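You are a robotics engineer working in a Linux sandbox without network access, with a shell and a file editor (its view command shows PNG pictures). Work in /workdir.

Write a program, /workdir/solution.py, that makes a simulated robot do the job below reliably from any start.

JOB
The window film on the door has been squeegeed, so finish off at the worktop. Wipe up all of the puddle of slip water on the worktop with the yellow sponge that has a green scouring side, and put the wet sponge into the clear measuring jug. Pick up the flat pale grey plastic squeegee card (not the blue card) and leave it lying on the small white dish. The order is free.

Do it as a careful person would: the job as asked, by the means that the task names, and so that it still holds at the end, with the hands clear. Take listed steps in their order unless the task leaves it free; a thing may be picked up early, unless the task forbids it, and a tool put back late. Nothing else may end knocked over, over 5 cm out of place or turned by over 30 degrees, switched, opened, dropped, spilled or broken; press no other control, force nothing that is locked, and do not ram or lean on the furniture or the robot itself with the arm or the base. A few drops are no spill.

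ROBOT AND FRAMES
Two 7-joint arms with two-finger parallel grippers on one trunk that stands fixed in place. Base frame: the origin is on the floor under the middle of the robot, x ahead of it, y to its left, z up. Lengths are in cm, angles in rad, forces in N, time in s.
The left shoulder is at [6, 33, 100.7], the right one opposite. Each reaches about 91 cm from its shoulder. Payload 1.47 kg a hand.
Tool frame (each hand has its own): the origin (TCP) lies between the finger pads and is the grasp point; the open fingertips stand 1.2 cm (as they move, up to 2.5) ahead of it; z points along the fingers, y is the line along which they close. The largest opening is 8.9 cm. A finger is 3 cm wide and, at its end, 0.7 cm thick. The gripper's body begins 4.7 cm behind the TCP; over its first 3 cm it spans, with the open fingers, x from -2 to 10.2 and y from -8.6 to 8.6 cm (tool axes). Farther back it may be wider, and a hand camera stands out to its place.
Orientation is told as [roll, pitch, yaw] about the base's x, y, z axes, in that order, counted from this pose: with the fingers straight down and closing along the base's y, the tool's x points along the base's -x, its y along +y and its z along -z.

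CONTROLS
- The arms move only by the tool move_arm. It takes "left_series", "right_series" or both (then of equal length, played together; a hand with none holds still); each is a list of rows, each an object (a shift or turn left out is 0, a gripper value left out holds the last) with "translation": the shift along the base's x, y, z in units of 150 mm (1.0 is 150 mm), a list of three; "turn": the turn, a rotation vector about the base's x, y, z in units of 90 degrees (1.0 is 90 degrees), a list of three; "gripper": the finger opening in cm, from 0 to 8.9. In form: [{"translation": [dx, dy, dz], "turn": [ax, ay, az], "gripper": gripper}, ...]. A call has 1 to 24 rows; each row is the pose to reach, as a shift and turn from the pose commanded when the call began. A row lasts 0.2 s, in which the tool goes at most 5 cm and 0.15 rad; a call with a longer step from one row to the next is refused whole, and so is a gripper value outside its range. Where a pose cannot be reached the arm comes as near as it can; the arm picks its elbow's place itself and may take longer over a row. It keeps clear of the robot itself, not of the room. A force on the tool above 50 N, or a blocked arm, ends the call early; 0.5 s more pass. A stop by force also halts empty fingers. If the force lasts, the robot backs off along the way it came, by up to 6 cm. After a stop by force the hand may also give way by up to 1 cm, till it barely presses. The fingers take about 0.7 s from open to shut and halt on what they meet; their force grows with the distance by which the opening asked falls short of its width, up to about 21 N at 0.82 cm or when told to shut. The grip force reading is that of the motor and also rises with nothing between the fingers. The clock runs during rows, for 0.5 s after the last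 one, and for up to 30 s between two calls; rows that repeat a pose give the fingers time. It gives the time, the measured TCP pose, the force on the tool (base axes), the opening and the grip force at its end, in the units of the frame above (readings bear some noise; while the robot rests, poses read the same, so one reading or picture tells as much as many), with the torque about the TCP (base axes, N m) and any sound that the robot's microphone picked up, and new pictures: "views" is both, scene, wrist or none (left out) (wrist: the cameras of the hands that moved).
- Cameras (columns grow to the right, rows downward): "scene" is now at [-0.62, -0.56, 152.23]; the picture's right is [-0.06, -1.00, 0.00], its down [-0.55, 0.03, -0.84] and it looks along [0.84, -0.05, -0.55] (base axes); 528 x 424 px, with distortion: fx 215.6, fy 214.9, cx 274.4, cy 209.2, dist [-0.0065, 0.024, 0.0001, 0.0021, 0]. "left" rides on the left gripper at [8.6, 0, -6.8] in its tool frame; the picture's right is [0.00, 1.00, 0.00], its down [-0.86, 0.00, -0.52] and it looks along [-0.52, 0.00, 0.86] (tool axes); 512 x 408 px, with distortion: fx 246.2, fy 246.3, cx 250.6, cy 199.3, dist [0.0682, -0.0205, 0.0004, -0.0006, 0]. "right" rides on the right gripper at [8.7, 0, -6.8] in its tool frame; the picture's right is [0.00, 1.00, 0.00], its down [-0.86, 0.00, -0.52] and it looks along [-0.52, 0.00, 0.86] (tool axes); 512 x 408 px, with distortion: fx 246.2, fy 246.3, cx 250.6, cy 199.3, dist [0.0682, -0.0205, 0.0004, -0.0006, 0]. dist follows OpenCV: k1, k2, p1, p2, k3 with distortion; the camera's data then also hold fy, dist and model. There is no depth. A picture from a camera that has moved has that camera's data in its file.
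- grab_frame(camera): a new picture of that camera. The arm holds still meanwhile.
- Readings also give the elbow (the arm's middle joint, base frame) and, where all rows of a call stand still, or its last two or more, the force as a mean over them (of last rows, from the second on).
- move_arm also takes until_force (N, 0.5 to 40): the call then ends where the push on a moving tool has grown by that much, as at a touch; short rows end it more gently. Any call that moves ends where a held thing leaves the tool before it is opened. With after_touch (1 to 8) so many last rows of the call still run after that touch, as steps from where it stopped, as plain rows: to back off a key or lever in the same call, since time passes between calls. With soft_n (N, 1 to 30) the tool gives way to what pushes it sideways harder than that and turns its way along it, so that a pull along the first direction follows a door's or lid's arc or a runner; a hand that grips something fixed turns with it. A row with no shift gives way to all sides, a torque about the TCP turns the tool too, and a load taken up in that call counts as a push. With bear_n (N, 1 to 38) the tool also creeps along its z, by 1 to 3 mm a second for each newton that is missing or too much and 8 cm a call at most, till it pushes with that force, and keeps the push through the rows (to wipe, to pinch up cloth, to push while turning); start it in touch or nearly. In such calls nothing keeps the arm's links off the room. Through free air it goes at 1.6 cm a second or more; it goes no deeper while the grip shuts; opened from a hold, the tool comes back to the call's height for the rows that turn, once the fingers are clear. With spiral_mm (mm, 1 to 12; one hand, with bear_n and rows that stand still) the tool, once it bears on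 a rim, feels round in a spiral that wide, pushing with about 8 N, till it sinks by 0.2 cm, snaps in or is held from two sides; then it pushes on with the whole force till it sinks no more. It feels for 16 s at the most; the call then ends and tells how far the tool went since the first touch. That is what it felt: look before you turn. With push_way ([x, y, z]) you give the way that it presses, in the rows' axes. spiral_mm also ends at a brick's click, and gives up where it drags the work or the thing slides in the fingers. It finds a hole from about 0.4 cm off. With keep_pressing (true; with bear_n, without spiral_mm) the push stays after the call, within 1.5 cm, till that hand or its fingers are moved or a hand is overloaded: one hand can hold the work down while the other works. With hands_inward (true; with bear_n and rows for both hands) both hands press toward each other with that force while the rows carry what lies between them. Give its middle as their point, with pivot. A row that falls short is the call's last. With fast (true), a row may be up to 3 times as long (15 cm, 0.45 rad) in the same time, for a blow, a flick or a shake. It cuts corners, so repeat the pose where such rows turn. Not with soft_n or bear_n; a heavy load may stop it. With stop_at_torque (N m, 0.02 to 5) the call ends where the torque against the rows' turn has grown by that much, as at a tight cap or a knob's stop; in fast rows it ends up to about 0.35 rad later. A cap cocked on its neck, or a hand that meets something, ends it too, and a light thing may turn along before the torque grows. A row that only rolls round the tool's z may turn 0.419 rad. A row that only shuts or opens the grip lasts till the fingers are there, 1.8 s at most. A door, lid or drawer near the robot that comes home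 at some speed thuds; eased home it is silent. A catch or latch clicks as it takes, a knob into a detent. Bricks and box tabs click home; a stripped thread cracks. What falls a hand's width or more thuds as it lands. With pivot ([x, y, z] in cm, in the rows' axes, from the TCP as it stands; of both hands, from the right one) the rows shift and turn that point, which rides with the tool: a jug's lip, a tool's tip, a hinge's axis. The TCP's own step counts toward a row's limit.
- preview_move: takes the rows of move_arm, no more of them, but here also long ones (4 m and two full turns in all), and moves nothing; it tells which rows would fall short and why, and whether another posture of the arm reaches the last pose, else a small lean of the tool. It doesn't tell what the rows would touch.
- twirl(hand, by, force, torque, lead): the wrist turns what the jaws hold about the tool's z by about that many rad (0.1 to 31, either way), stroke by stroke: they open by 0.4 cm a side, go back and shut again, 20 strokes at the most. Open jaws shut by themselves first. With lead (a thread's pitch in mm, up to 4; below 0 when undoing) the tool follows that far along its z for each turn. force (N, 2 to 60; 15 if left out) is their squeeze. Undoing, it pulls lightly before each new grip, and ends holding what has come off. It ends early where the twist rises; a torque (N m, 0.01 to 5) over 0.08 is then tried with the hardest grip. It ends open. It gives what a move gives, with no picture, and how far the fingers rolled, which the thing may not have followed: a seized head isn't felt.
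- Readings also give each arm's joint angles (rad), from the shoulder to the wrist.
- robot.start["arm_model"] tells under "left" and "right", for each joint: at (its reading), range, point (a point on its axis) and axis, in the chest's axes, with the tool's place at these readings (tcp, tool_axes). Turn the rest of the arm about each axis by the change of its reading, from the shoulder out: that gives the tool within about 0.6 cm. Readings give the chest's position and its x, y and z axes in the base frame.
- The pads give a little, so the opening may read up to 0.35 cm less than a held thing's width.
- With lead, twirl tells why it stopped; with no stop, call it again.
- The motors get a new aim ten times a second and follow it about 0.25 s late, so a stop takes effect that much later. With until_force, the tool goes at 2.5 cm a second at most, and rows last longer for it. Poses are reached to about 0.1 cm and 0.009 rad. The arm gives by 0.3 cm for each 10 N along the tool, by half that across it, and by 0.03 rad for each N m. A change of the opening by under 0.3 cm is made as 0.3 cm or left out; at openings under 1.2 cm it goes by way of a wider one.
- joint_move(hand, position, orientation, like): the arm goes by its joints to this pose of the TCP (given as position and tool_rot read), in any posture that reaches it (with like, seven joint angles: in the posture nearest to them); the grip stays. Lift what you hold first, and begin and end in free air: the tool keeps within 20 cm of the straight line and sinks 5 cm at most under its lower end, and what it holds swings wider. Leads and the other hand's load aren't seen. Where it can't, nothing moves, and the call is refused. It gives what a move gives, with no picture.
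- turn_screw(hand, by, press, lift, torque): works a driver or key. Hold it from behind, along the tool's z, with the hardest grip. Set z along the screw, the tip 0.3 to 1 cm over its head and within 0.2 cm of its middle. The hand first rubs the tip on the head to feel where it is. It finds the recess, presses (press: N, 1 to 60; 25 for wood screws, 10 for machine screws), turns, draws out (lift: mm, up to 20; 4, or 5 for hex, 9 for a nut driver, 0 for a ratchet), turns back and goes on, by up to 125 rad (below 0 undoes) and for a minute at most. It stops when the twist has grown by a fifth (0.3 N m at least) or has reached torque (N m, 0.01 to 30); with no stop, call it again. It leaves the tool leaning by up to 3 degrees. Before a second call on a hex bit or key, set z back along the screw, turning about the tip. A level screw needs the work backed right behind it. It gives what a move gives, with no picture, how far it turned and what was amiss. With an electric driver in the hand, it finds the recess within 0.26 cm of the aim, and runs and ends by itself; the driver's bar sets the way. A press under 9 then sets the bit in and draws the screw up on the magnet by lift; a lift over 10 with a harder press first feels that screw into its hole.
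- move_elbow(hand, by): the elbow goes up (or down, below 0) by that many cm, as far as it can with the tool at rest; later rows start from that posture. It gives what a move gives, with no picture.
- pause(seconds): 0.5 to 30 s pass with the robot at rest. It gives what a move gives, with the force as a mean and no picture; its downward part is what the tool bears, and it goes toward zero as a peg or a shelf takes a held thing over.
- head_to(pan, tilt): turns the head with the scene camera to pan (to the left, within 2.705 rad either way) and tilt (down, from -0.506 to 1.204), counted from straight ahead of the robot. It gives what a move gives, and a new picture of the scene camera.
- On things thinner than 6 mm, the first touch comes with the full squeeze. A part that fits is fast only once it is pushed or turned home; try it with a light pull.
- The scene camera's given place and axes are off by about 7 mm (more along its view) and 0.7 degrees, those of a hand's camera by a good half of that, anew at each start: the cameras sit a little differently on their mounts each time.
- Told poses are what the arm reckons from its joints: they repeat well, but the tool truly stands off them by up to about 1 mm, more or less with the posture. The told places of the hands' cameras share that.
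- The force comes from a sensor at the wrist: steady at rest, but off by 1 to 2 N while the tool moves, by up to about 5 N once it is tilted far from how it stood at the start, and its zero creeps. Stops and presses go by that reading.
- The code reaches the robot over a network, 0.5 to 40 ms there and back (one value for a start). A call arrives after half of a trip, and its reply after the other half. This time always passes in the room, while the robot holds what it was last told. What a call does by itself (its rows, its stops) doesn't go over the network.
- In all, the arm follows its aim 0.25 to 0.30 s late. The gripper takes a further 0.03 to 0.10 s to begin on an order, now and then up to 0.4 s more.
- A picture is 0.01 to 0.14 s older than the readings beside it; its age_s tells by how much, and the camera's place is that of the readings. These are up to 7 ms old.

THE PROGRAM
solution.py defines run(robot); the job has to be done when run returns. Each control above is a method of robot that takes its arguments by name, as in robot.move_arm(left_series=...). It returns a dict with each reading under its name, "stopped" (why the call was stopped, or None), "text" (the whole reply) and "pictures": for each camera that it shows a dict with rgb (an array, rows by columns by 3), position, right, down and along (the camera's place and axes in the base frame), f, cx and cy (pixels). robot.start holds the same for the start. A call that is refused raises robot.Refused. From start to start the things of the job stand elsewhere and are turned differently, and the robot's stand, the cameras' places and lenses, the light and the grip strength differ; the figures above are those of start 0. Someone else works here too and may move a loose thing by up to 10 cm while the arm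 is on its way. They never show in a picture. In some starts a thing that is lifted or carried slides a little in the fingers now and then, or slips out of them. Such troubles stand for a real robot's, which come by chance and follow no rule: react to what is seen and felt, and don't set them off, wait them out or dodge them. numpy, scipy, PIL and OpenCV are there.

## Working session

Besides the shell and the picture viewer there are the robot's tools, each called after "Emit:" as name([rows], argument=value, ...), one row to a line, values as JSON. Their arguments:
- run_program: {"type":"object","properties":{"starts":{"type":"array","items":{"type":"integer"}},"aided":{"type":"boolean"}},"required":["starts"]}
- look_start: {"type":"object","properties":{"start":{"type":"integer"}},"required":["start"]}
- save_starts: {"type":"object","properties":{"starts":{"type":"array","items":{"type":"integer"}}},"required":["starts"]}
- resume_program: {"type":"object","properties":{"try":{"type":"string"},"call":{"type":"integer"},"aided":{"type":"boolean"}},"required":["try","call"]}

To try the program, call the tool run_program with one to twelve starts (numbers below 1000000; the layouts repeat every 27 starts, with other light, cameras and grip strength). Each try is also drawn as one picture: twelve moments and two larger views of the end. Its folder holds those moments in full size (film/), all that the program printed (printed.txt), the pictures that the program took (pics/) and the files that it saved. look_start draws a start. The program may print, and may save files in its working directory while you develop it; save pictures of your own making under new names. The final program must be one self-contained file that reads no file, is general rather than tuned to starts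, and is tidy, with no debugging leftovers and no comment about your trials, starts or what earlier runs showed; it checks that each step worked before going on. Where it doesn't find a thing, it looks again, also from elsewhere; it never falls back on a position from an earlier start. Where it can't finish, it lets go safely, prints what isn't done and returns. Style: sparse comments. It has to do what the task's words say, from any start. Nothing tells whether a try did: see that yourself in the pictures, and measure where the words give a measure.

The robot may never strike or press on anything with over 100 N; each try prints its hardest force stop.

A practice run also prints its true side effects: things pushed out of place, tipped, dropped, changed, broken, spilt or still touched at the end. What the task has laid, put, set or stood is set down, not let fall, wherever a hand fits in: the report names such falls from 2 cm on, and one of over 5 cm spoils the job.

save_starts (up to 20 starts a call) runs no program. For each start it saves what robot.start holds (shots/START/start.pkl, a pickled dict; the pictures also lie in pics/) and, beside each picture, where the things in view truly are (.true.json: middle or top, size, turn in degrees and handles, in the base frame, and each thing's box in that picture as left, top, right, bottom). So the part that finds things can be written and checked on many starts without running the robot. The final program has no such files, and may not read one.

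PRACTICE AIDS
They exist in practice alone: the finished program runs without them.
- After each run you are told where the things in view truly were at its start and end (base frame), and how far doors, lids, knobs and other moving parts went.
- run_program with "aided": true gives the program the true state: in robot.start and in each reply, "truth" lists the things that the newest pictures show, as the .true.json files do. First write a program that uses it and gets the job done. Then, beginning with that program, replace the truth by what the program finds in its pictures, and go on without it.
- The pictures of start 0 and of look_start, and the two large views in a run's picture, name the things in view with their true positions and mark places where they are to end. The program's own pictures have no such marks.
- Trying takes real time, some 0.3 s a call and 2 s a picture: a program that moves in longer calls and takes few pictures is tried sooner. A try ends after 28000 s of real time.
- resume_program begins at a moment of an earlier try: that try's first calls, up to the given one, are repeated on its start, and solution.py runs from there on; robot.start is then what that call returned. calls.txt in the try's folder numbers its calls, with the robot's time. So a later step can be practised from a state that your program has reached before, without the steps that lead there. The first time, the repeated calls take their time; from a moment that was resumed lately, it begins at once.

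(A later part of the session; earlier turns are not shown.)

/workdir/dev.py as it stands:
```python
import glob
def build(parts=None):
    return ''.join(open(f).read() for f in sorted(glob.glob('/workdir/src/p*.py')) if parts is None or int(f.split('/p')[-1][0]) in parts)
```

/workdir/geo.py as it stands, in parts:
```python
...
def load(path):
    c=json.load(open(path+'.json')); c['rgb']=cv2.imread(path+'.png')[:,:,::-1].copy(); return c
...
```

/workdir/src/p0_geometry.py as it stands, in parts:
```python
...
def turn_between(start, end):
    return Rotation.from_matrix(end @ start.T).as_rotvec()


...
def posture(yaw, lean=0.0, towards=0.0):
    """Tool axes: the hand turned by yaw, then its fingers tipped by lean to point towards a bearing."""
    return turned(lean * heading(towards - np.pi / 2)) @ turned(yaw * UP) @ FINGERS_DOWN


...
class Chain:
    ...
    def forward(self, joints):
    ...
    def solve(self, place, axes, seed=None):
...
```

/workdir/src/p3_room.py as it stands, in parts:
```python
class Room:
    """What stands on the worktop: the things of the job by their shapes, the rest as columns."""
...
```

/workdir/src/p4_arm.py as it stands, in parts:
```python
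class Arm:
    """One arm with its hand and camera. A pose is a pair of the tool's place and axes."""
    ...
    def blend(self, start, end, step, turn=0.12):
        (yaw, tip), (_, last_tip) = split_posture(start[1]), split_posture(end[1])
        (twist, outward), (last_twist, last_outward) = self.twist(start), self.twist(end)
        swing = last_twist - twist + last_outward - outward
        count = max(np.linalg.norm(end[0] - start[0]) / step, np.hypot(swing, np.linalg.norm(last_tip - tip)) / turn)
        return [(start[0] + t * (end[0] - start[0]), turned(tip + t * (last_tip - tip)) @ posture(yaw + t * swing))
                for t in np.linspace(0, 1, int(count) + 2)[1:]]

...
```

```bash
cd /workdir && cut -c1-190 runs/013_start57/dbg.txt
```

```text
[  1    3.6]     joint_move left 0 [49.98, 28.45, 129.0] F [0.0, 0.3, -0.3] o 8.89 0.0 q [0.1, -0.5, 0.0, 1.9, -0.0, 1.0, 0.0] 
[  2    3.6]     grab_frame left sponge[65.0, 12.3, 92.6] measuring jug[60.7, 42.7, 98.2] plastic card[59.0, -13.9, 91.3] key dish[60.5, -37.5, 92.2]
[  3    7.3]     joint_move right 0 [49.97, -28.5, 128.99] F [0.0, 0.5, 0.0] o 8.89 0.2 q [0.1, -0.5, 0.0, 1.9, 0.0, 1.0, 0.0] 
[  4    7.3]     grab_frame right sponge[65.0, 12.3, 92.6] measuring jug[60.7, 42.7, 98.2] plastic card[59.0, -13.9, 91.3] key dish[60.5, -37.5, 92.2]
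[  4    7.3] sponge 0.85 -> Thing([65.  12.1], 90, h3.2, s0.89) (0.6s)
[  4    7.3] jug 0.85 -> Thing([62.1 43.4], 210, h14.5, s0.67) (0.1s)
[  4    7.3] card 0.85 -> Thing([ 58.9 -13.8], 284, h0.3, s0.93) (1.3s)
[  4    7.3] dish 0.85 -> Thing([ 60.4 -37.3], 0, h2.3, s0.99) (0.0s)
[  4    7.3] water_in list4 -> [(833, [65.0, -1.9]), (80, [90.2, 42.6])] (0.1s)
[  4    7.3] plan [ 50.1 -17.  118.5] yaw-160 lean34>20 tuple -> list7 (0.0s)
[  5   11.8]     move_arm right 8 [50.07, -16.93, 118.47] F [-0.2, 0.2, 0.0] o 8.89 0.0 q [0.2, -0.5, 0.1, 2.1, 0.1, 0.9, -0.1] 
[  6   11.8]     grab_frame right sponge[65.0, 12.3, 92.6] measuring jug[60.7, 42.7, 98.2] plastic card[59.0, -13.9, 91.3] key dish[60.5, -37.5, 92.2]
[  6   11.8] card 0.85 -> Thing([ 58.8 -13.8], 284, h0.3, s0.94) (1.2s)
[  6   11.8] dish 0.85 -> Thing([ 60.3 -37.3], 0, h2.3, s0.99) (0.0s)
[  6   11.8] card_is_on_dish -> False (1.3s)
[  6   11.8] card_grasp -> [ 59.8 -13.6  93.8] yaw-76 lean0>90 (0.0s)
[  6   11.8] plan [ 59.8 -13.6  98.3] yaw-76 lean0>90 tuple -> list14 (0.0s)
[  7   16.6]     move_arm right 15 [59.83, -13.56, 98.23] F [0.0, -0.1, -0.2] o 8.89 0.1 q [0.3, 0.3, 0.1, 1.6, -0.0, 1.2, -1.4] 
[  8   16.6]     grab_frame right sponge[65.0, 12.3, 92.6] measuring jug[60.7, 42.7, 98.2] plastic card[59.0, -13.9, 91.3] key dish[60.5, -37.5, 92.2]
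[  8   16.6] card 0.7 -> Thing([ 59.1 -13.9], 284, h0.3, s0.94) (0.6s)
[  8   16.6] card_grasp -> [ 60.  -13.7  93.8] yaw-76 lean0>90 (0.0s)
[  9   18.3]     move_arm right 2 [60.03, -13.65, 98.27] F [-0.2, 0.0, 0.1] o 8.89 0.1 q [0.3, 0.3, 0.1, 1.5, -0.0, 1.2, -1.4] 
[ 10   19.8]     move_arm right 5 [60.03, -13.66, 96.74] F [-0.1, 0.1, 0.1] o 3.36 0.1 q [0.3, 0.4, 0.1, 1.6, -0.0, 1.2, -1.4] 
[ 11   21.4]     move_arm right 5 [60.03, -13.64, 94.94] F [-0.1, -0.1, 0.1] o 3.36 0.1 q [0.3, 0.4, 0.1, 1.6, -0.0, 1.2, -1.4] 
[ 12   25.0]     move_arm right 22 [60.05, -13.64, 93.8] F [-0.2, 0.2, 0.8] o 3.39 0.6 q [0.3, 0.4, 0.1, 1.6, -0.0, 1.1, -1.4] stopped in row 16 (right hand): the force on the tool changed b
[ 13   26.5]     move_arm right 3 [60.06, -13.65, 93.87] F [0.1, 0.2, 2.5] o 0.8 27.8 q [0.3, 0.4, 0.1, 1.6, -0.0, 1.1, -1.4] 
[ 14   28.5]     move_arm right 7 [60.03, -13.7, 96.8] F [-0.1, -0.1, -0.3] o 0.8 28.2 q [0.3, 0.4, 0.1, 1.6, -0.0, 1.2, -1.4] 
[ 14   28.5] take_card -> None (0.8s)
[ 14   28.5] dish_pose -> [ 61.3 -37.   96.2] yaw-76 lean0>194 (0.0s)
[ 14   28.5] plan [ 61.3 -37.   98.7] yaw-76 lean0>194 tuple -> list11 (0.1s)
[ 15   31.6]     move_arm right 12 [61.26, -37.04, 98.71] F [-0.3, 0.1, -0.4] o 0.8 27.4 q [-0.0, 0.3, -0.1, 1.6, 0.0, 1.2, -1.9] 
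[ 16   31.6]     grab_frame right sponge[65.0, 12.3, 92.6] measuring jug[60.7, 42.7, 98.2] plastic card[60.6, -37.2, 96.2] key dish[60.5, -37.5, 92.2]
[ 16   31.6] dish 0.25 -> Thing([ 60.7 -37.4], 0, h2.3, s0.81) (0.0s)
[ 16   31.6] dish_pose -> [ 61.7 -37.1  96.2] yaw-76 lean0>194 (0.0s)
[ 17   32.6]     move_arm right 2 [61.7, -37.18, 98.69] F [-0.1, -0.1, -0.1] o 0.8 28.1 q [-0.0, 0.3, -0.1, 1.6, 0.0, 1.2, -1.9] 
[ 18   37.9]     move_arm right 23 [61.72, -37.17, 96.29] F [0.0, -0.2, 0.4] o 0.8 27.8 q [-0.0, 0.3, -0.1, 1.7, 0.0, 1.2, -1.9] stopped in row 23 (right hand): the force on the tool changed
[ 19   39.2]     move_arm right 3 [61.72, -37.17, 96.29] F [-0.1, 0.0, 0.1] o 2.52 0.1 q [-0.0, 0.3, -0.1, 1.7, 0.0, 1.2, -1.9] 
[ 20   41.0]     move_arm right 6 [61.71, -37.17, 100.31] F [-0.1, 0.2, 0.0] o 2.52 0.0 q [-0.0, 0.3, -0.1, 1.6, 0.0, 1.3, -1.9] 
[ 21   42.7]     move_arm right 3 [61.71, -37.17, 100.3] F [0.0, 0.0, -0.1] o 8.89 0.0 q [-0.0, 0.3, -0.1, 1.6, 0.0, 1.3, -1.9] 
[ 21   42.7] lay_card -> None (0.3s)
[ 21   42.7] plan [ 51.4 -36.7 118.5] yaw175 lean34>-5 tuple -> list17 (0.0s)
[ 22   46.9]     move_arm right 18 [51.35, -36.69, 118.53] F [0.1, 0.1, -0.1] o 8.89 0.1 q [-0.1, -0.5, 0.0, 2.1, 0.0, 0.9, -0.0] 
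[ 23   46.9]     grab_frame right sponge[65.0, 12.3, 92.6] measuring jug[60.7, 42.7, 98.2] plastic card[61.0, -37.3, 93.7] key dish[60.5, -37.5, 92.2]
[ 23   46.9] card 0.85 -> Thing([ 61.1 -37.2], 284, h2.7, s0.72) (1.3s)
[ 23   46.9] dish 0.85 -> Thing([ 60.4 -37.4], 0, h2.3, s0.84) (0.0s)
[ 23   46.9] card_is_on_dish -> True (1.4s)
[ 23   46.9] plan [ 50.  -28.5 129. ] yaw-174 lean43>6 tuple -> list6 (0.0s)
[ 24   50.3]     move_arm right 7 [50.03, -28.44, 128.96] F [0.1, 0.4, 0.2] o 8.89 0.1 q [-0.0, -0.5, 0.1, 1.9, 0.1, 1.0, -0.1] 
[ 24   50.3] plan [ 52.9  41.7 118.5] yaw-169 lean34>11 tuple -> list7 (0.0s)
[ 25   52.5]     move_arm left 8 [52.86, 41.72, 118.5] F [0.2, 0.7, -0.3] o 8.89 0.0 q [-0.0, -0.4, -0.1, 2.1, -0.1, 0.9, 0.1] 
[ 26   52.5]     grab_frame left sponge[65.0, 12.3, 92.6] measuring jug[60.7, 42.7, 98.2] plastic card[61.0, -37.3, 93.7] key dish[60.5, -37.5, 92.2]
[ 26   52.5] jug 0.85 -> Thing([62.2 43.5], 210, h14.5, s0.83) (0.1s)
[ 26   52.5] plan [ 56.1  15.3 118.5] yaw161 lean34>-19 tuple -> list11 (0.0s)
[ 27   55.6]     move_arm left 12 [56.15, 15.28, 118.5] F [0.3, 0.6, -0.1] o 8.89 0.2 q [0.2, -0.2, 0.1, 1.9, 0.0, 0.9, -0.0] 
[ 28   55.6]     grab_frame left sponge[65.0, 12.3, 92.6] measuring jug[60.7, 42.7, 98.2] plastic card[61.0, -37.3, 93.7] key dish[60.5, -37.5, 92.2]
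[ 28   55.6] sponge 0.85 -> Thing([65.  12.2], 90, h3.2, s0.90) (0.6s)
[ 28   55.6] wiping_grasp -> None (0.0s)
[ 28   55.6] fetching_grasp -> [65.  12.2 93.8] yaw90 lean0>90 (0.0s)
[ 28   55.6] plan [65.  12.2 98.3] yaw90 lean0>90 tuple -> list12 (0.0s)
[ 29   59.5]     move_arm left 13 [64.98, 12.33, 98.27] F [0.5, 0.4, -0.6] o 8.89 0.1 q [0.2, 0.6, 0.2, 1.2, -0.1, 1.4, -1.2] 
[ 30   59.5]     grab_frame left sponge[65.0, 12.3, 92.6] measuring jug[60.7, 42.7, 98.2] plastic card[61.0, -37.3, 93.7] key dish[60.5, -37.5, 92.2]
[ 30   59.5] sponge 0.7 -> Thing([65.  12.2], 90, h3.2, s0.85) (0.3s)
[ 30   59.5] fetching_grasp -> [65.  12.2 93.8] yaw90 lean0>90 (0.0s)
[ 31   60.9]     move_arm left 2 [65.0, 12.31, 98.32] F [0.4, 0.5, -0.4] o 8.89 0.0 q [0.2, 0.6, 0.2, 1.2, -0.1, 1.4, -1.2] 
[ 32   63.4]     move_arm left 9 [64.97, 12.31, 93.84] F [0.4, 0.6, 0.1] o 8.89 0.1 q [0.2, 0.6, 0.2, 1.4, -0.1, 1.2, -1.2] 
[ 33   65.0]     move_arm left 3 [65.0, 12.28, 94.07] F [0.2, 0.5, 2.6] o 4.87 8.0 q [0.2, 0.6, 0.2, 1.4, -0.1, 1.2, -1.2] 
[ 34   66.3]     move_arm left 4 [64.97, 12.28, 95.83] F [0.4, 0.5, -0.6] o 4.83 6.7 q [0.2, 0.6, 0.2, 1.3, -0.1, 1.3, -1.2] 
[ 34   66.3] staging_pose -> [65.  13.  93.8] yaw161 lean0>90 (0.0s)
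[ 34   66.3] plan [65.  13.  95.8] yaw161 lean0>90 tuple -> list11 (0.0s)
[ 35   69.3]     move_arm left 12 [64.94, 13.05, 95.83] F [0.4, 0.2, -0.3] o 4.83 6.4 q [0.3, 0.5, -0.0, 1.3, 0.0, 1.3, -0.0] 
[ 36   72.3]     move_arm left 13 [65.02, 13.02, 94.16] F [0.0, 0.6, 1.6] o 4.87 6.9 q [0.3, 0.6, -0.0, 1.4, 0.0, 1.2, -0.0] stopped in row 12 (left hand): the force on the tool changed by a
[ 37   73.8]     move_arm left 3 [65.0, 13.02, 94.15] F [0.4, 0.3, -0.2] o 8.89 0.0 q [0.3, 0.6, -0.0, 1.4, 0.0, 1.2, -0.0] 
[ 38   75.4]     move_arm left 5 [64.94, 13.05, 99.12] F [0.2, 0.4, -0.3] o 8.89 0.0 q [0.3, 0.5, -0.0, 1.2, 0.0, 1.4, -0.0] 
[ 38   75.4] plan [ 56.1  16.  118.5] yaw161 lean34>-19 tuple -> list9 (0.0s)
[ 39   78.0]     move_arm left 10 [56.06, 16.07, 118.49] F [0.3, 0.4, -0.3] o 8.89 0.1 q [0.3, -0.2, -0.0, 1.9, -0.0, 0.9, 0.0] 
[ 40   78.0]     grab_frame left sponge[65.0, 13.0, 92.6] measuring jug[60.7, 42.7, 98.2] plastic card[61.0, -37.3, 93.7] key dish[60.5, -37.5, 92.2]
[ 40   78.0] sponge 0.85 -> Thing([65.  12.9], 160, h3.2, s0.90) (0.5s)
[ 40   78.0] wiping_grasp -> [62.2 13.9 94.3] yaw160 lean52>-20 (0.0s)
[ 40   78.0] plan [62.2 13.9 99.3] yaw160 lean52>-20 tuple -> list9 (0.0s)
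[ 41   81.3]     move_arm left 10 [62.1, 13.84, 99.18] F [0.1, 0.2, -0.1] o 8.89 0.0 q [0.1, 0.1, 0.2, 2.4, -0.0, -0.2, 0.0] 
[ 42   81.3]     grab_frame left sponge[65.0, 13.0, 92.6] measuring jug[60.7, 42.7, 98.2] plastic card[61.0, -37.3, 93.7] key dish[60.5, -37.5, 92.2]
[ 42   81.3] sponge 0.7 -> Thing([65. 13.], 160, h3.2, s0.88) (0.3s)
[ 42   81.3] wiping_grasp -> [62.2 14.1 94.3] yaw160 lean52>-20 (0.0s)
[ 43   82.6]     move_arm left 2 [62.09, 14.02, 99.29] F [0.3, 0.7, -0.4] o 8.89 0.0 q [0.1, 0.1, 0.2, 2.4, -0.0, -0.2, 0.0] 
[ 44   85.4]     move_arm left 10 [62.15, 14.08, 94.22] F [0.1, 0.8, -0.1] o 8.89 0.0 q [0.2, 0.2, 0.2, 2.4, 0.0, -0.4, -0.1] 
[ 45   87.1]     move_arm left 3 [62.13, 14.07, 94.42] F [-0.8, 1.2, 2.0] o 4.79 5.5 q [0.2, 0.2, 0.2, 2.4, 0.0, -0.4, -0.1] 
[ 46   88.5]     move_arm left 4 [62.09, 14.06, 96.27] F [-0.1, 0.6, -0.2] o 4.76 4.1 q [0.1, 0.1, 0.2, 2.4, 0.0, -0.3, -0.0] 
[ 46   88.5] take_sponge -> None (2.3s)
[ 46   88.5] plan [62.6  4.2 96.3] yaw149 lean52>-31 tuple -> list4 (0.0s)
[ 47   90.1]     move_arm left 5 [62.54, 4.16, 96.28] F [-0.1, 0.5, -0.3] o 4.76 4.3 q [0.2, 0.3, 0.3, 2.2, -0.1, -0.2, -0.1] 
[ 48   94.0]     move_arm left 17 [62.51, 4.21, 94.37] F [-0.5, 0.9, 2.5] o 4.79 5.2 q [0.2, 0.3, 0.3, 2.2, -0.0, -0.3, -0.1] stopped in row 17 (left hand): the force on the tool changed by 
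[ 49   99.2]     move_arm left 23 [65.84, 2.35, 94.34] F [-1.6, 1.4, 2.8] o 4.79 5.5 q [0.3, 0.4, 0.2, 2.1, 0.0, -0.2, -0.2] 
[ 50  104.3]     move_arm left 23 [62.13, 3.54, 94.37] F [1.3, 1.6, 2.1] o 4.76 5.5 q [0.2, 0.3, 0.3, 2.2, 0.0, -0.3, -0.1] 
[ 51  109.5]     move_arm left 23 [64.99, 0.74, 94.38] F [0.8, 2.3, 2.5] o 4.79 5.1 q [0.4, 0.4, 0.2, 2.1, 0.1, -0.2, -0.2] 
[ 52  114.6]     move_arm left 23 [61.17, 1.95, 94.32] F [1.4, 1.9, 2.8] o 4.79 4.5 q [0.3, 0.3, 0.2, 2.2, 0.1, -0.3, -0.1] 
[ 53  119.8]     move_arm left 23 [64.02, -0.83, 94.38] F [0.4, 1.8, 2.3] o 4.79 4.7 q [0.5, 0.4, 0.1, 2.1, 0.2, -0.3, -0.2] 
[ 54  123.3]     move_arm left 15 [64.41, 2.98, 94.35] F [-1.0, -0.8, 2.4] o 4.79 4.7 q [0.2, 0.4, 0.3, 2.2, 0.0, -0.3, -0.1] 
[ 55  124.9]     move_arm left 5 [64.46, 3.07, 96.83] F [-0.1, 0.8, -0.3] o 4.76 4.1 q [0.2, 0.3, 0.3, 2.1, 0.0, -0.2, -0.1] 
[ 55  124.9] wipe ndarray -> None (0.2s)
[ 55  124.9] plan [56.9 15.3 97.2] yaw115 lean52>-65 tuple -> list9 (0.7s)
[ 56  128.2]     move_arm left 10 [57.04, 15.35, 97.11] F [0.0, 0.6, -0.2] o 4.76 3.8 q [-1.4, 0.9, 1.6, 2.3, -0.2, 0.3, -0.9] 
[ 57  130.1]     move_elbow left 0 [56.98, 15.26, 97.1] F [-0.1, 1.2, -0.3] o 4.76 4.0 q [-1.3, 0.2, 1.5, 2.2, 1.1, 0.6, -1.9] 
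[ 58  130.1]     grab_frame left sponge[58.4, 12.2, 94.9] measuring jug[60.7, 42.7, 98.2] plastic card[61.0, -37.3, 93.7] key dish[60.5, -37.5, 92.2]
[ 58  130.1] plan [ 56.3 -18.4 116.5] yaw-164 lean34>16 tuple -> list7 (0.0s)
[ 59  132.3]     move_arm right 8 [56.24, -18.38, 116.45] F [0.1, 0.4, 0.3] o 8.89 0.1 q [0.0, -0.3, 0.2, 2.0, 0.1, 0.8, -0.1] 
[ 60  132.3]     grab_frame right sponge[58.4, 12.2, 94.9] measuring jug[60.7, 42.7, 98.2] plastic card[61.0, -37.3, 93.7] key dish[60.5, -37.5, 92.2]
[ 60  132.3] plan [ 50.  -28.5 129. ] yaw-174 lean43>6 tuple -> list7 (0.0s)
[ 61  134.5]     move_arm right 8 [49.94, -28.45, 128.94] F [0.0, 0.3, 0.0] o 8.89 0.1 q [-0.0, -0.5, 0.1, 1.9, 0.1, 1.0, -0.1] 
[ 61  134.5] water_in list2 -> [(2097, [72.9, -12.8])] (0.0s)
[ 61  134.5] jug_pose -> [ 61.   43.9 115.7] yaw-21 lean29>-21 (0.1s)
[ 61  134.5] plan [ 61.   43.9 115.7] yaw-21 lean29>-21 tuple -> list38 (3.5s)
[ 62  143.2]     move_arm left 23 [59.33, 28.89, 111.33] F [0.1, 0.8, -0.4] o 4.76 4.2 q [-2.4, 0.2, 2.4, 2.0, 0.3, 0.9, 1.2] 
[ 63  147.2]     move_arm left 17 [61.06, 43.95, 115.64] F [-0.1, 0.6, -0.3] o 4.76 3.8 q [-2.5, 0.0, 2.2, 1.7, 0.3, 1.1, 2.4] 
[ 64  147.2]     grab_frame left sponge[62.4, 43.4, 111.9] measuring jug[60.7, 42.7, 98.2] plastic card[61.0, -37.3, 93.7] key dish[60.5, -37.5, 92.2]
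[ 64  147.2] jug 0.45 -> Thing([61.9 43.8], 220, h14.5, s0.75) (0.0s)
[ 64  147.2] jug_pose -> [ 60.8  44.2 115.7] yaw-21 lean29>-21 (0.1s)
[ 65  148.3]     move_arm left 2 [60.79, 44.16, 115.6] F [0.1, 0.6, -0.4] o 4.76 3.9 q [-2.5, 0.0, 2.2, 1.7, 0.3, 1.1, 2.4] 
[ 66  153.5]     move_arm left 23 [60.83, 44.14, 104.85] F [0.0, 0.8, -0.1] o 4.76 4.5 q [-2.4, 0.0, 2.2, 2.0, 0.4, 0.8, 2.3] 
[ 67  154.4]     move_arm left 2 [60.85, 44.17, 104.35] F [0.0, 0.7, -0.3] o 4.76 4.6 q [-2.4, 0.0, 2.2, 2.0, 0.4, 0.8, 2.3] 
[ 68  155.8]     move_arm left 3 [60.86, 44.16, 104.36] F [0.1, 0.1, 0.3] o 6.37 0.1 q [-2.4, 0.0, 2.2, 2.0, 0.4, 0.8, 2.3] 
[ 69  158.1]     move_arm left 9 [60.82, 44.17, 115.63] F [0.1, 0.7, -0.1] o 6.37 0.0 q [-2.4, 0.1, 2.1, 1.7, 0.3, 1.1, 2.4] 
[ 70  159.7]     move_arm left 3 [60.82, 44.17, 115.63] F [0.0, 0.7, 0.0] o 8.86 0.0 q [-2.4, 0.1, 2.1, 1.7, 0.3, 1.1, 2.4] 
[ 70  159.7] drop_in_jug -> None (3.8s)
[ 70  159.7] plan [ 52.7  42.  118.5] yaw-169 lean34>11 tuple -> list22 (0.0s)
[ 71  164.9]     move_arm left 23 [52.72, 41.98, 118.46] F [0.1, 0.9, -0.2] o 8.86 0.2 q [-2.3, 0.7, 2.4, 2.0, -0.7, 1.1, 0.5] 
[ 72  166.2]     move_elbow left 0 [52.74, 41.97, 118.41] F [0.2, 0.5, -0.3] o 8.86 0.0 q [-2.9, 0.5, 2.8, 2.1, -0.3, 0.9, 0.2] 
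[ 73  166.2]     grab_frame left sponge[61.6, 43.8, 96.1] measuring jug[60.6, 42.8, 98.2] plastic card[61.0, -37.3, 93.7] key dish[60.5, -37.5, 92.2]
[ 73  166.2] jug 0.85 -> Thing([62.2 43.7], 210, h14.5, s0.76) (0.1s)
[ 73  166.2] sponge_is_in_jug -> True (0.2s)
[ 73  166.2] plan [ 50.   28.5 129. ] yaw174 lean43>-6 tuple -> list7 (0.0s)
[ 74  168.5]     move_arm left 8 [50.09, 28.46, 128.9] F [0.0, 0.7, -0.3] o 8.86 0.1 q [-2.4, 0.6, 2.8, 1.9, -0.4, 1.1, 0.3] 
```

View /workdir/runs/013_start57/film.png

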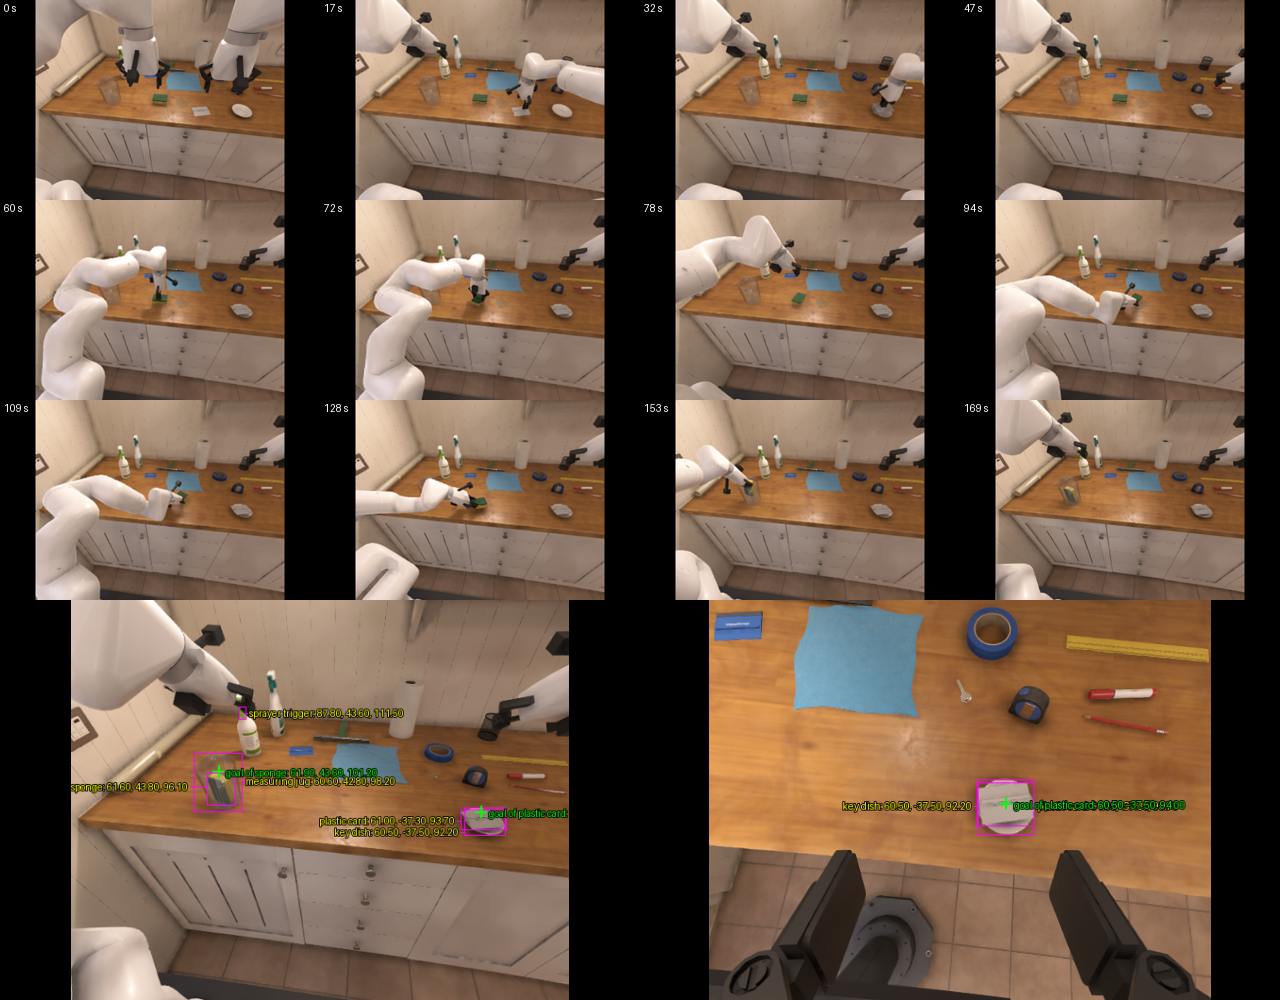

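```bash
cd /workdir && head -c 1500 runs/013_start57/calls.txt; cat > t7.py <<'E'
import dev, pickle
exec(dev.build())
st=pickle.load(open('shots/3/start.pkl','rb'))
room=Room()
class R: start=st
arm=Arm(R,'left',room); ch=arm.chain
def follow(q,place,axes,W,pull):
    q=q.copy()
    for _ in range(30):
        tcp,now,pts,h=ch.forward(q)
        e=np.r_[place-tcp,30*turn_between(now,axes)]
        J=np.vstack([np.cross(h,tcp-pts).T,30*h.T])
        dq=W*(J.T@np.linalg.solve((J*W)@J.T+0.5*np.eye(6),e))
        q+=dq
        if np.abs(dq).max()<1e-3: break
    return q
def P(p,y,l,t): return np.array(p,float),posture(*np.radians([y,l,t]))
cases=[([0.2,0.3,0.3,2.1,0,-0.2,-0.1],P([64.46,3.07,96.83],149,52,-31),P([56.9,15.3,97.2],115,52,-65),[-1.4,0.9,1.6,2.3,-0.2,0.3,-0.9]),
([0,-0.4,-0.1,2.1,-0.1,0.9,0.1],P([52.9,41.7,118.5],-169,34,11),P([56.1,15.3,118.5],161,34,-19),[0.2,-0.2,0.1,1.9,0,0.9,0]),
([0.2,-0.2,0.1,1.9,0,0.9,0],P([56.1,15.3,118.5],161,34,-19),P([65,12.2,98.3],90,0,0),[0.2,0.6,0.2,1.2,-0.1,1.4,-1.2]),
([0.1,0.1,0.2,2.4,0,-0.3,0],P([62.1,14.06,96.27],160,52,-20),P([62.6,4.2,96.3],149,52,-31),[0.2,0.3,0.3,2.2,-0.1,-0.2,-0.1]),
([-2.4,0.1,2.1,1.7,0.3,1.1,2.4],P([60.8,44.2,115.6],-21,29,-21),P([52.7,42,118.5],-169,34,11),[-2.3,0.7,2.4,2.0,-0.7,1.1,0.5])]
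for q0,a,b,q1 in cases:
    print('true',q1)
    for W in (np.ones(7),np.array([1,1,1,1,.3,.3,.3]),np.array([.3,.3,.3,.3,1,1,1])):
        q=follow(np.array(q0,float),*a,W,0)
        for p in arm.blend(a,b,2.5): q=follow(q,*p,W,0)
        print('    ',q.round(1).tolist(), ch.forward(q)[2][3].round())
    print('  natural',ch.solve(*b).round(1).tolist(),ch.forward(ch.solve(*b))[2][3].round(),ch.forward(np.array(q1))[2][3].round())
E
python3 t7.py
```

```text
1 3.6 s joint_move
2 3.6 s grab_frame
3 7.3 s joint_move
4 7.3 s grab_frame
5 11.8 s move_arm
6 11.8 s grab_frame
7 16.6 s move_arm
8 16.6 s grab_frame
9 18.3 s move_arm
10 19.8 s move_arm
11 21.4 s move_arm
12 25.0 s move_arm
13 26.5 s move_arm
14 28.5 s move_arm
15 31.6 s move_arm
16 31.6 s grab_frame
17 32.6 s move_arm
18 37.9 s move_arm
19 39.2 s move_arm
20 41.0 s move_arm
21 42.7 s move_arm
22 46.9 s move_arm
23 46.9 s grab_frame
24 50.3 s move_arm
25 52.5 s move_arm
26 52.5 s grab_frame
27 55.6 s move_arm
28 55.6 s grab_frame
29 59.5 s move_arm
30 59.5 s grab_frame
31 60.9 s move_arm
32 63.4 s move_arm
33 65.0 s move_arm
34 66.3 s move_arm
35 69.3 s move_arm
36 72.3 s move_arm
37 73.8 s move_arm
38 75.4 s move_arm
39 78.0 s move_arm
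40 78.0 s grab_frame
41 81.3 s move_arm
42 81.4 s grab_frame
43 82.6 s move_arm
44 85.4 s move_arm
45 87.1 s move_arm
46 88.5 s move_arm
47 90.1 s move_arm
48 94.0 s move_arm
49 99.2 s move_arm
50 104.3 s move_arm
51 109.5 s move_arm
52 114.6 s move_arm
53 119.8 s move_arm
54 123.3 s move_arm
55 124.9 s move_arm
56 128.2 s move_arm
57 130.1 s move_elbow
58 130.1 s grab_frame
59 132.3 s move_arm
60 132.3 s grab_frame
61 134.5 s move_arm
62 143.2 s move_arm
63 147.2 s move_arm
64 147.2 s grab_frame
65 148.3 s move_arm
66 153.5 s move_arm
67 154.4 s move_arm
68 155.8 s move_arm
69 158.1 s move_arm
70 159.7 s move_arm
71 164.9 s move_arm
72 166.2 s move_elbow
73 166.2 s grab_frame
74 168.5 s move_arm
true [-1.4, 0.9, 1.6, 2.3, -0.2, 0.3, -0.9]
     [-1.3, 1.0, 1.6, 2.3, -0.5, 0.4, -0.7] [ 17.  56. 117.]
     [-1.3, 1.0, 1.6, 2.3, -0.5, 0.4, -0.7] [ 16.  55. 117.]
     [-1.3, 1.0, 1.6, 2.3, -0.6, 0.4, -0.7] [ 17.  56. 117.]
  natural [0.1, 0.0, -0.0, 2.2, 1.3, 0.8, -1.9] [ 12.  32. 130.] [ 15.  55. 119.]
true [0.2, -0.2, 0.1, 1.9, 0, 0.9, 0]
     [0.2, -0.2, 0.1, 1.9, 0.0, 0.9, -0.0] [  4.  33. 130.]
     [0.3, -0.2, 0.0, 1.9, -0.0, 0.9, 0.0] [  4.  34. 130.]
     [0.2, -0.2, 0.1, 1.9, 0.0, 0.9, -0.0] [  4.  33. 130.]
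  natural [0.3, -0.2, 0.0, 1.9, -0.0, 0.9, 0.0] [  4.  34. 130.] [  5.  33. 130.]
true [0.2, 0.6, 0.2, 1.2, -0.1, 1.4, -1.2]
     [0.2, 0.6, 0.1, 1.2, -0.1, 1.4, -1.2] [ 25.  28. 123.]
     [0.2, 0.6, 0.2, 1.2, -0.1, 1.4, -1.2] [ 25.  28. 123.]
     [0.2, 0.6, 0.1, 1.2, -0.1, 1.4, -1.2] [ 25.  27. 123.]
  natural [0.3, 0.6, 0.0, 1.2, -0.0, 1.4, -1.2] [ 25.  26. 123.] [ 26.  28. 122.]
true [0.2, 0.3, 0.3, 2.2, -0.1, -0.2, -0.1]
     [0.1, 0.3, 0.3, 2.2, -0.1, -0.2, -0.0] [ 18.  30. 128.]
     [0.1, 0.3, 0.3, 2.2, -0.1, -0.2, -0.0] [ 18.  30. 128.]
     [0.1, 0.3, 0.3, 2.2, -0.2, -0.2, 0.0] [ 18.  30. 128.]
  natural [0.3, 0.3, 0.1, 2.2, -0.6, -0.3, 0.4] [ 18.  29. 128.] [ 19.  29. 127.]
true [-2.3, 0.7, 2.4, 2.0, -0.7, 1.1, 0.5]
     [-2.2, 0.7, 2.4, 2.0, -0.7, 1.1, 0.5] [ -0.  47. 126.]
     [-2.2, 0.7, 2.4, 2.0, -0.8, 1.1, 0.5] [  0.  49. 125.]
     [-2.3, 0.6, 2.4, 2.0, -0.7, 1.1, 0.5] [ -1.  46. 127.]
  natural [-0.2, -0.4, 0.0, 2.1, -0.0, 0.9, 0.0] [ -1.  32. 130.] [ -2.  47. 126.]
```

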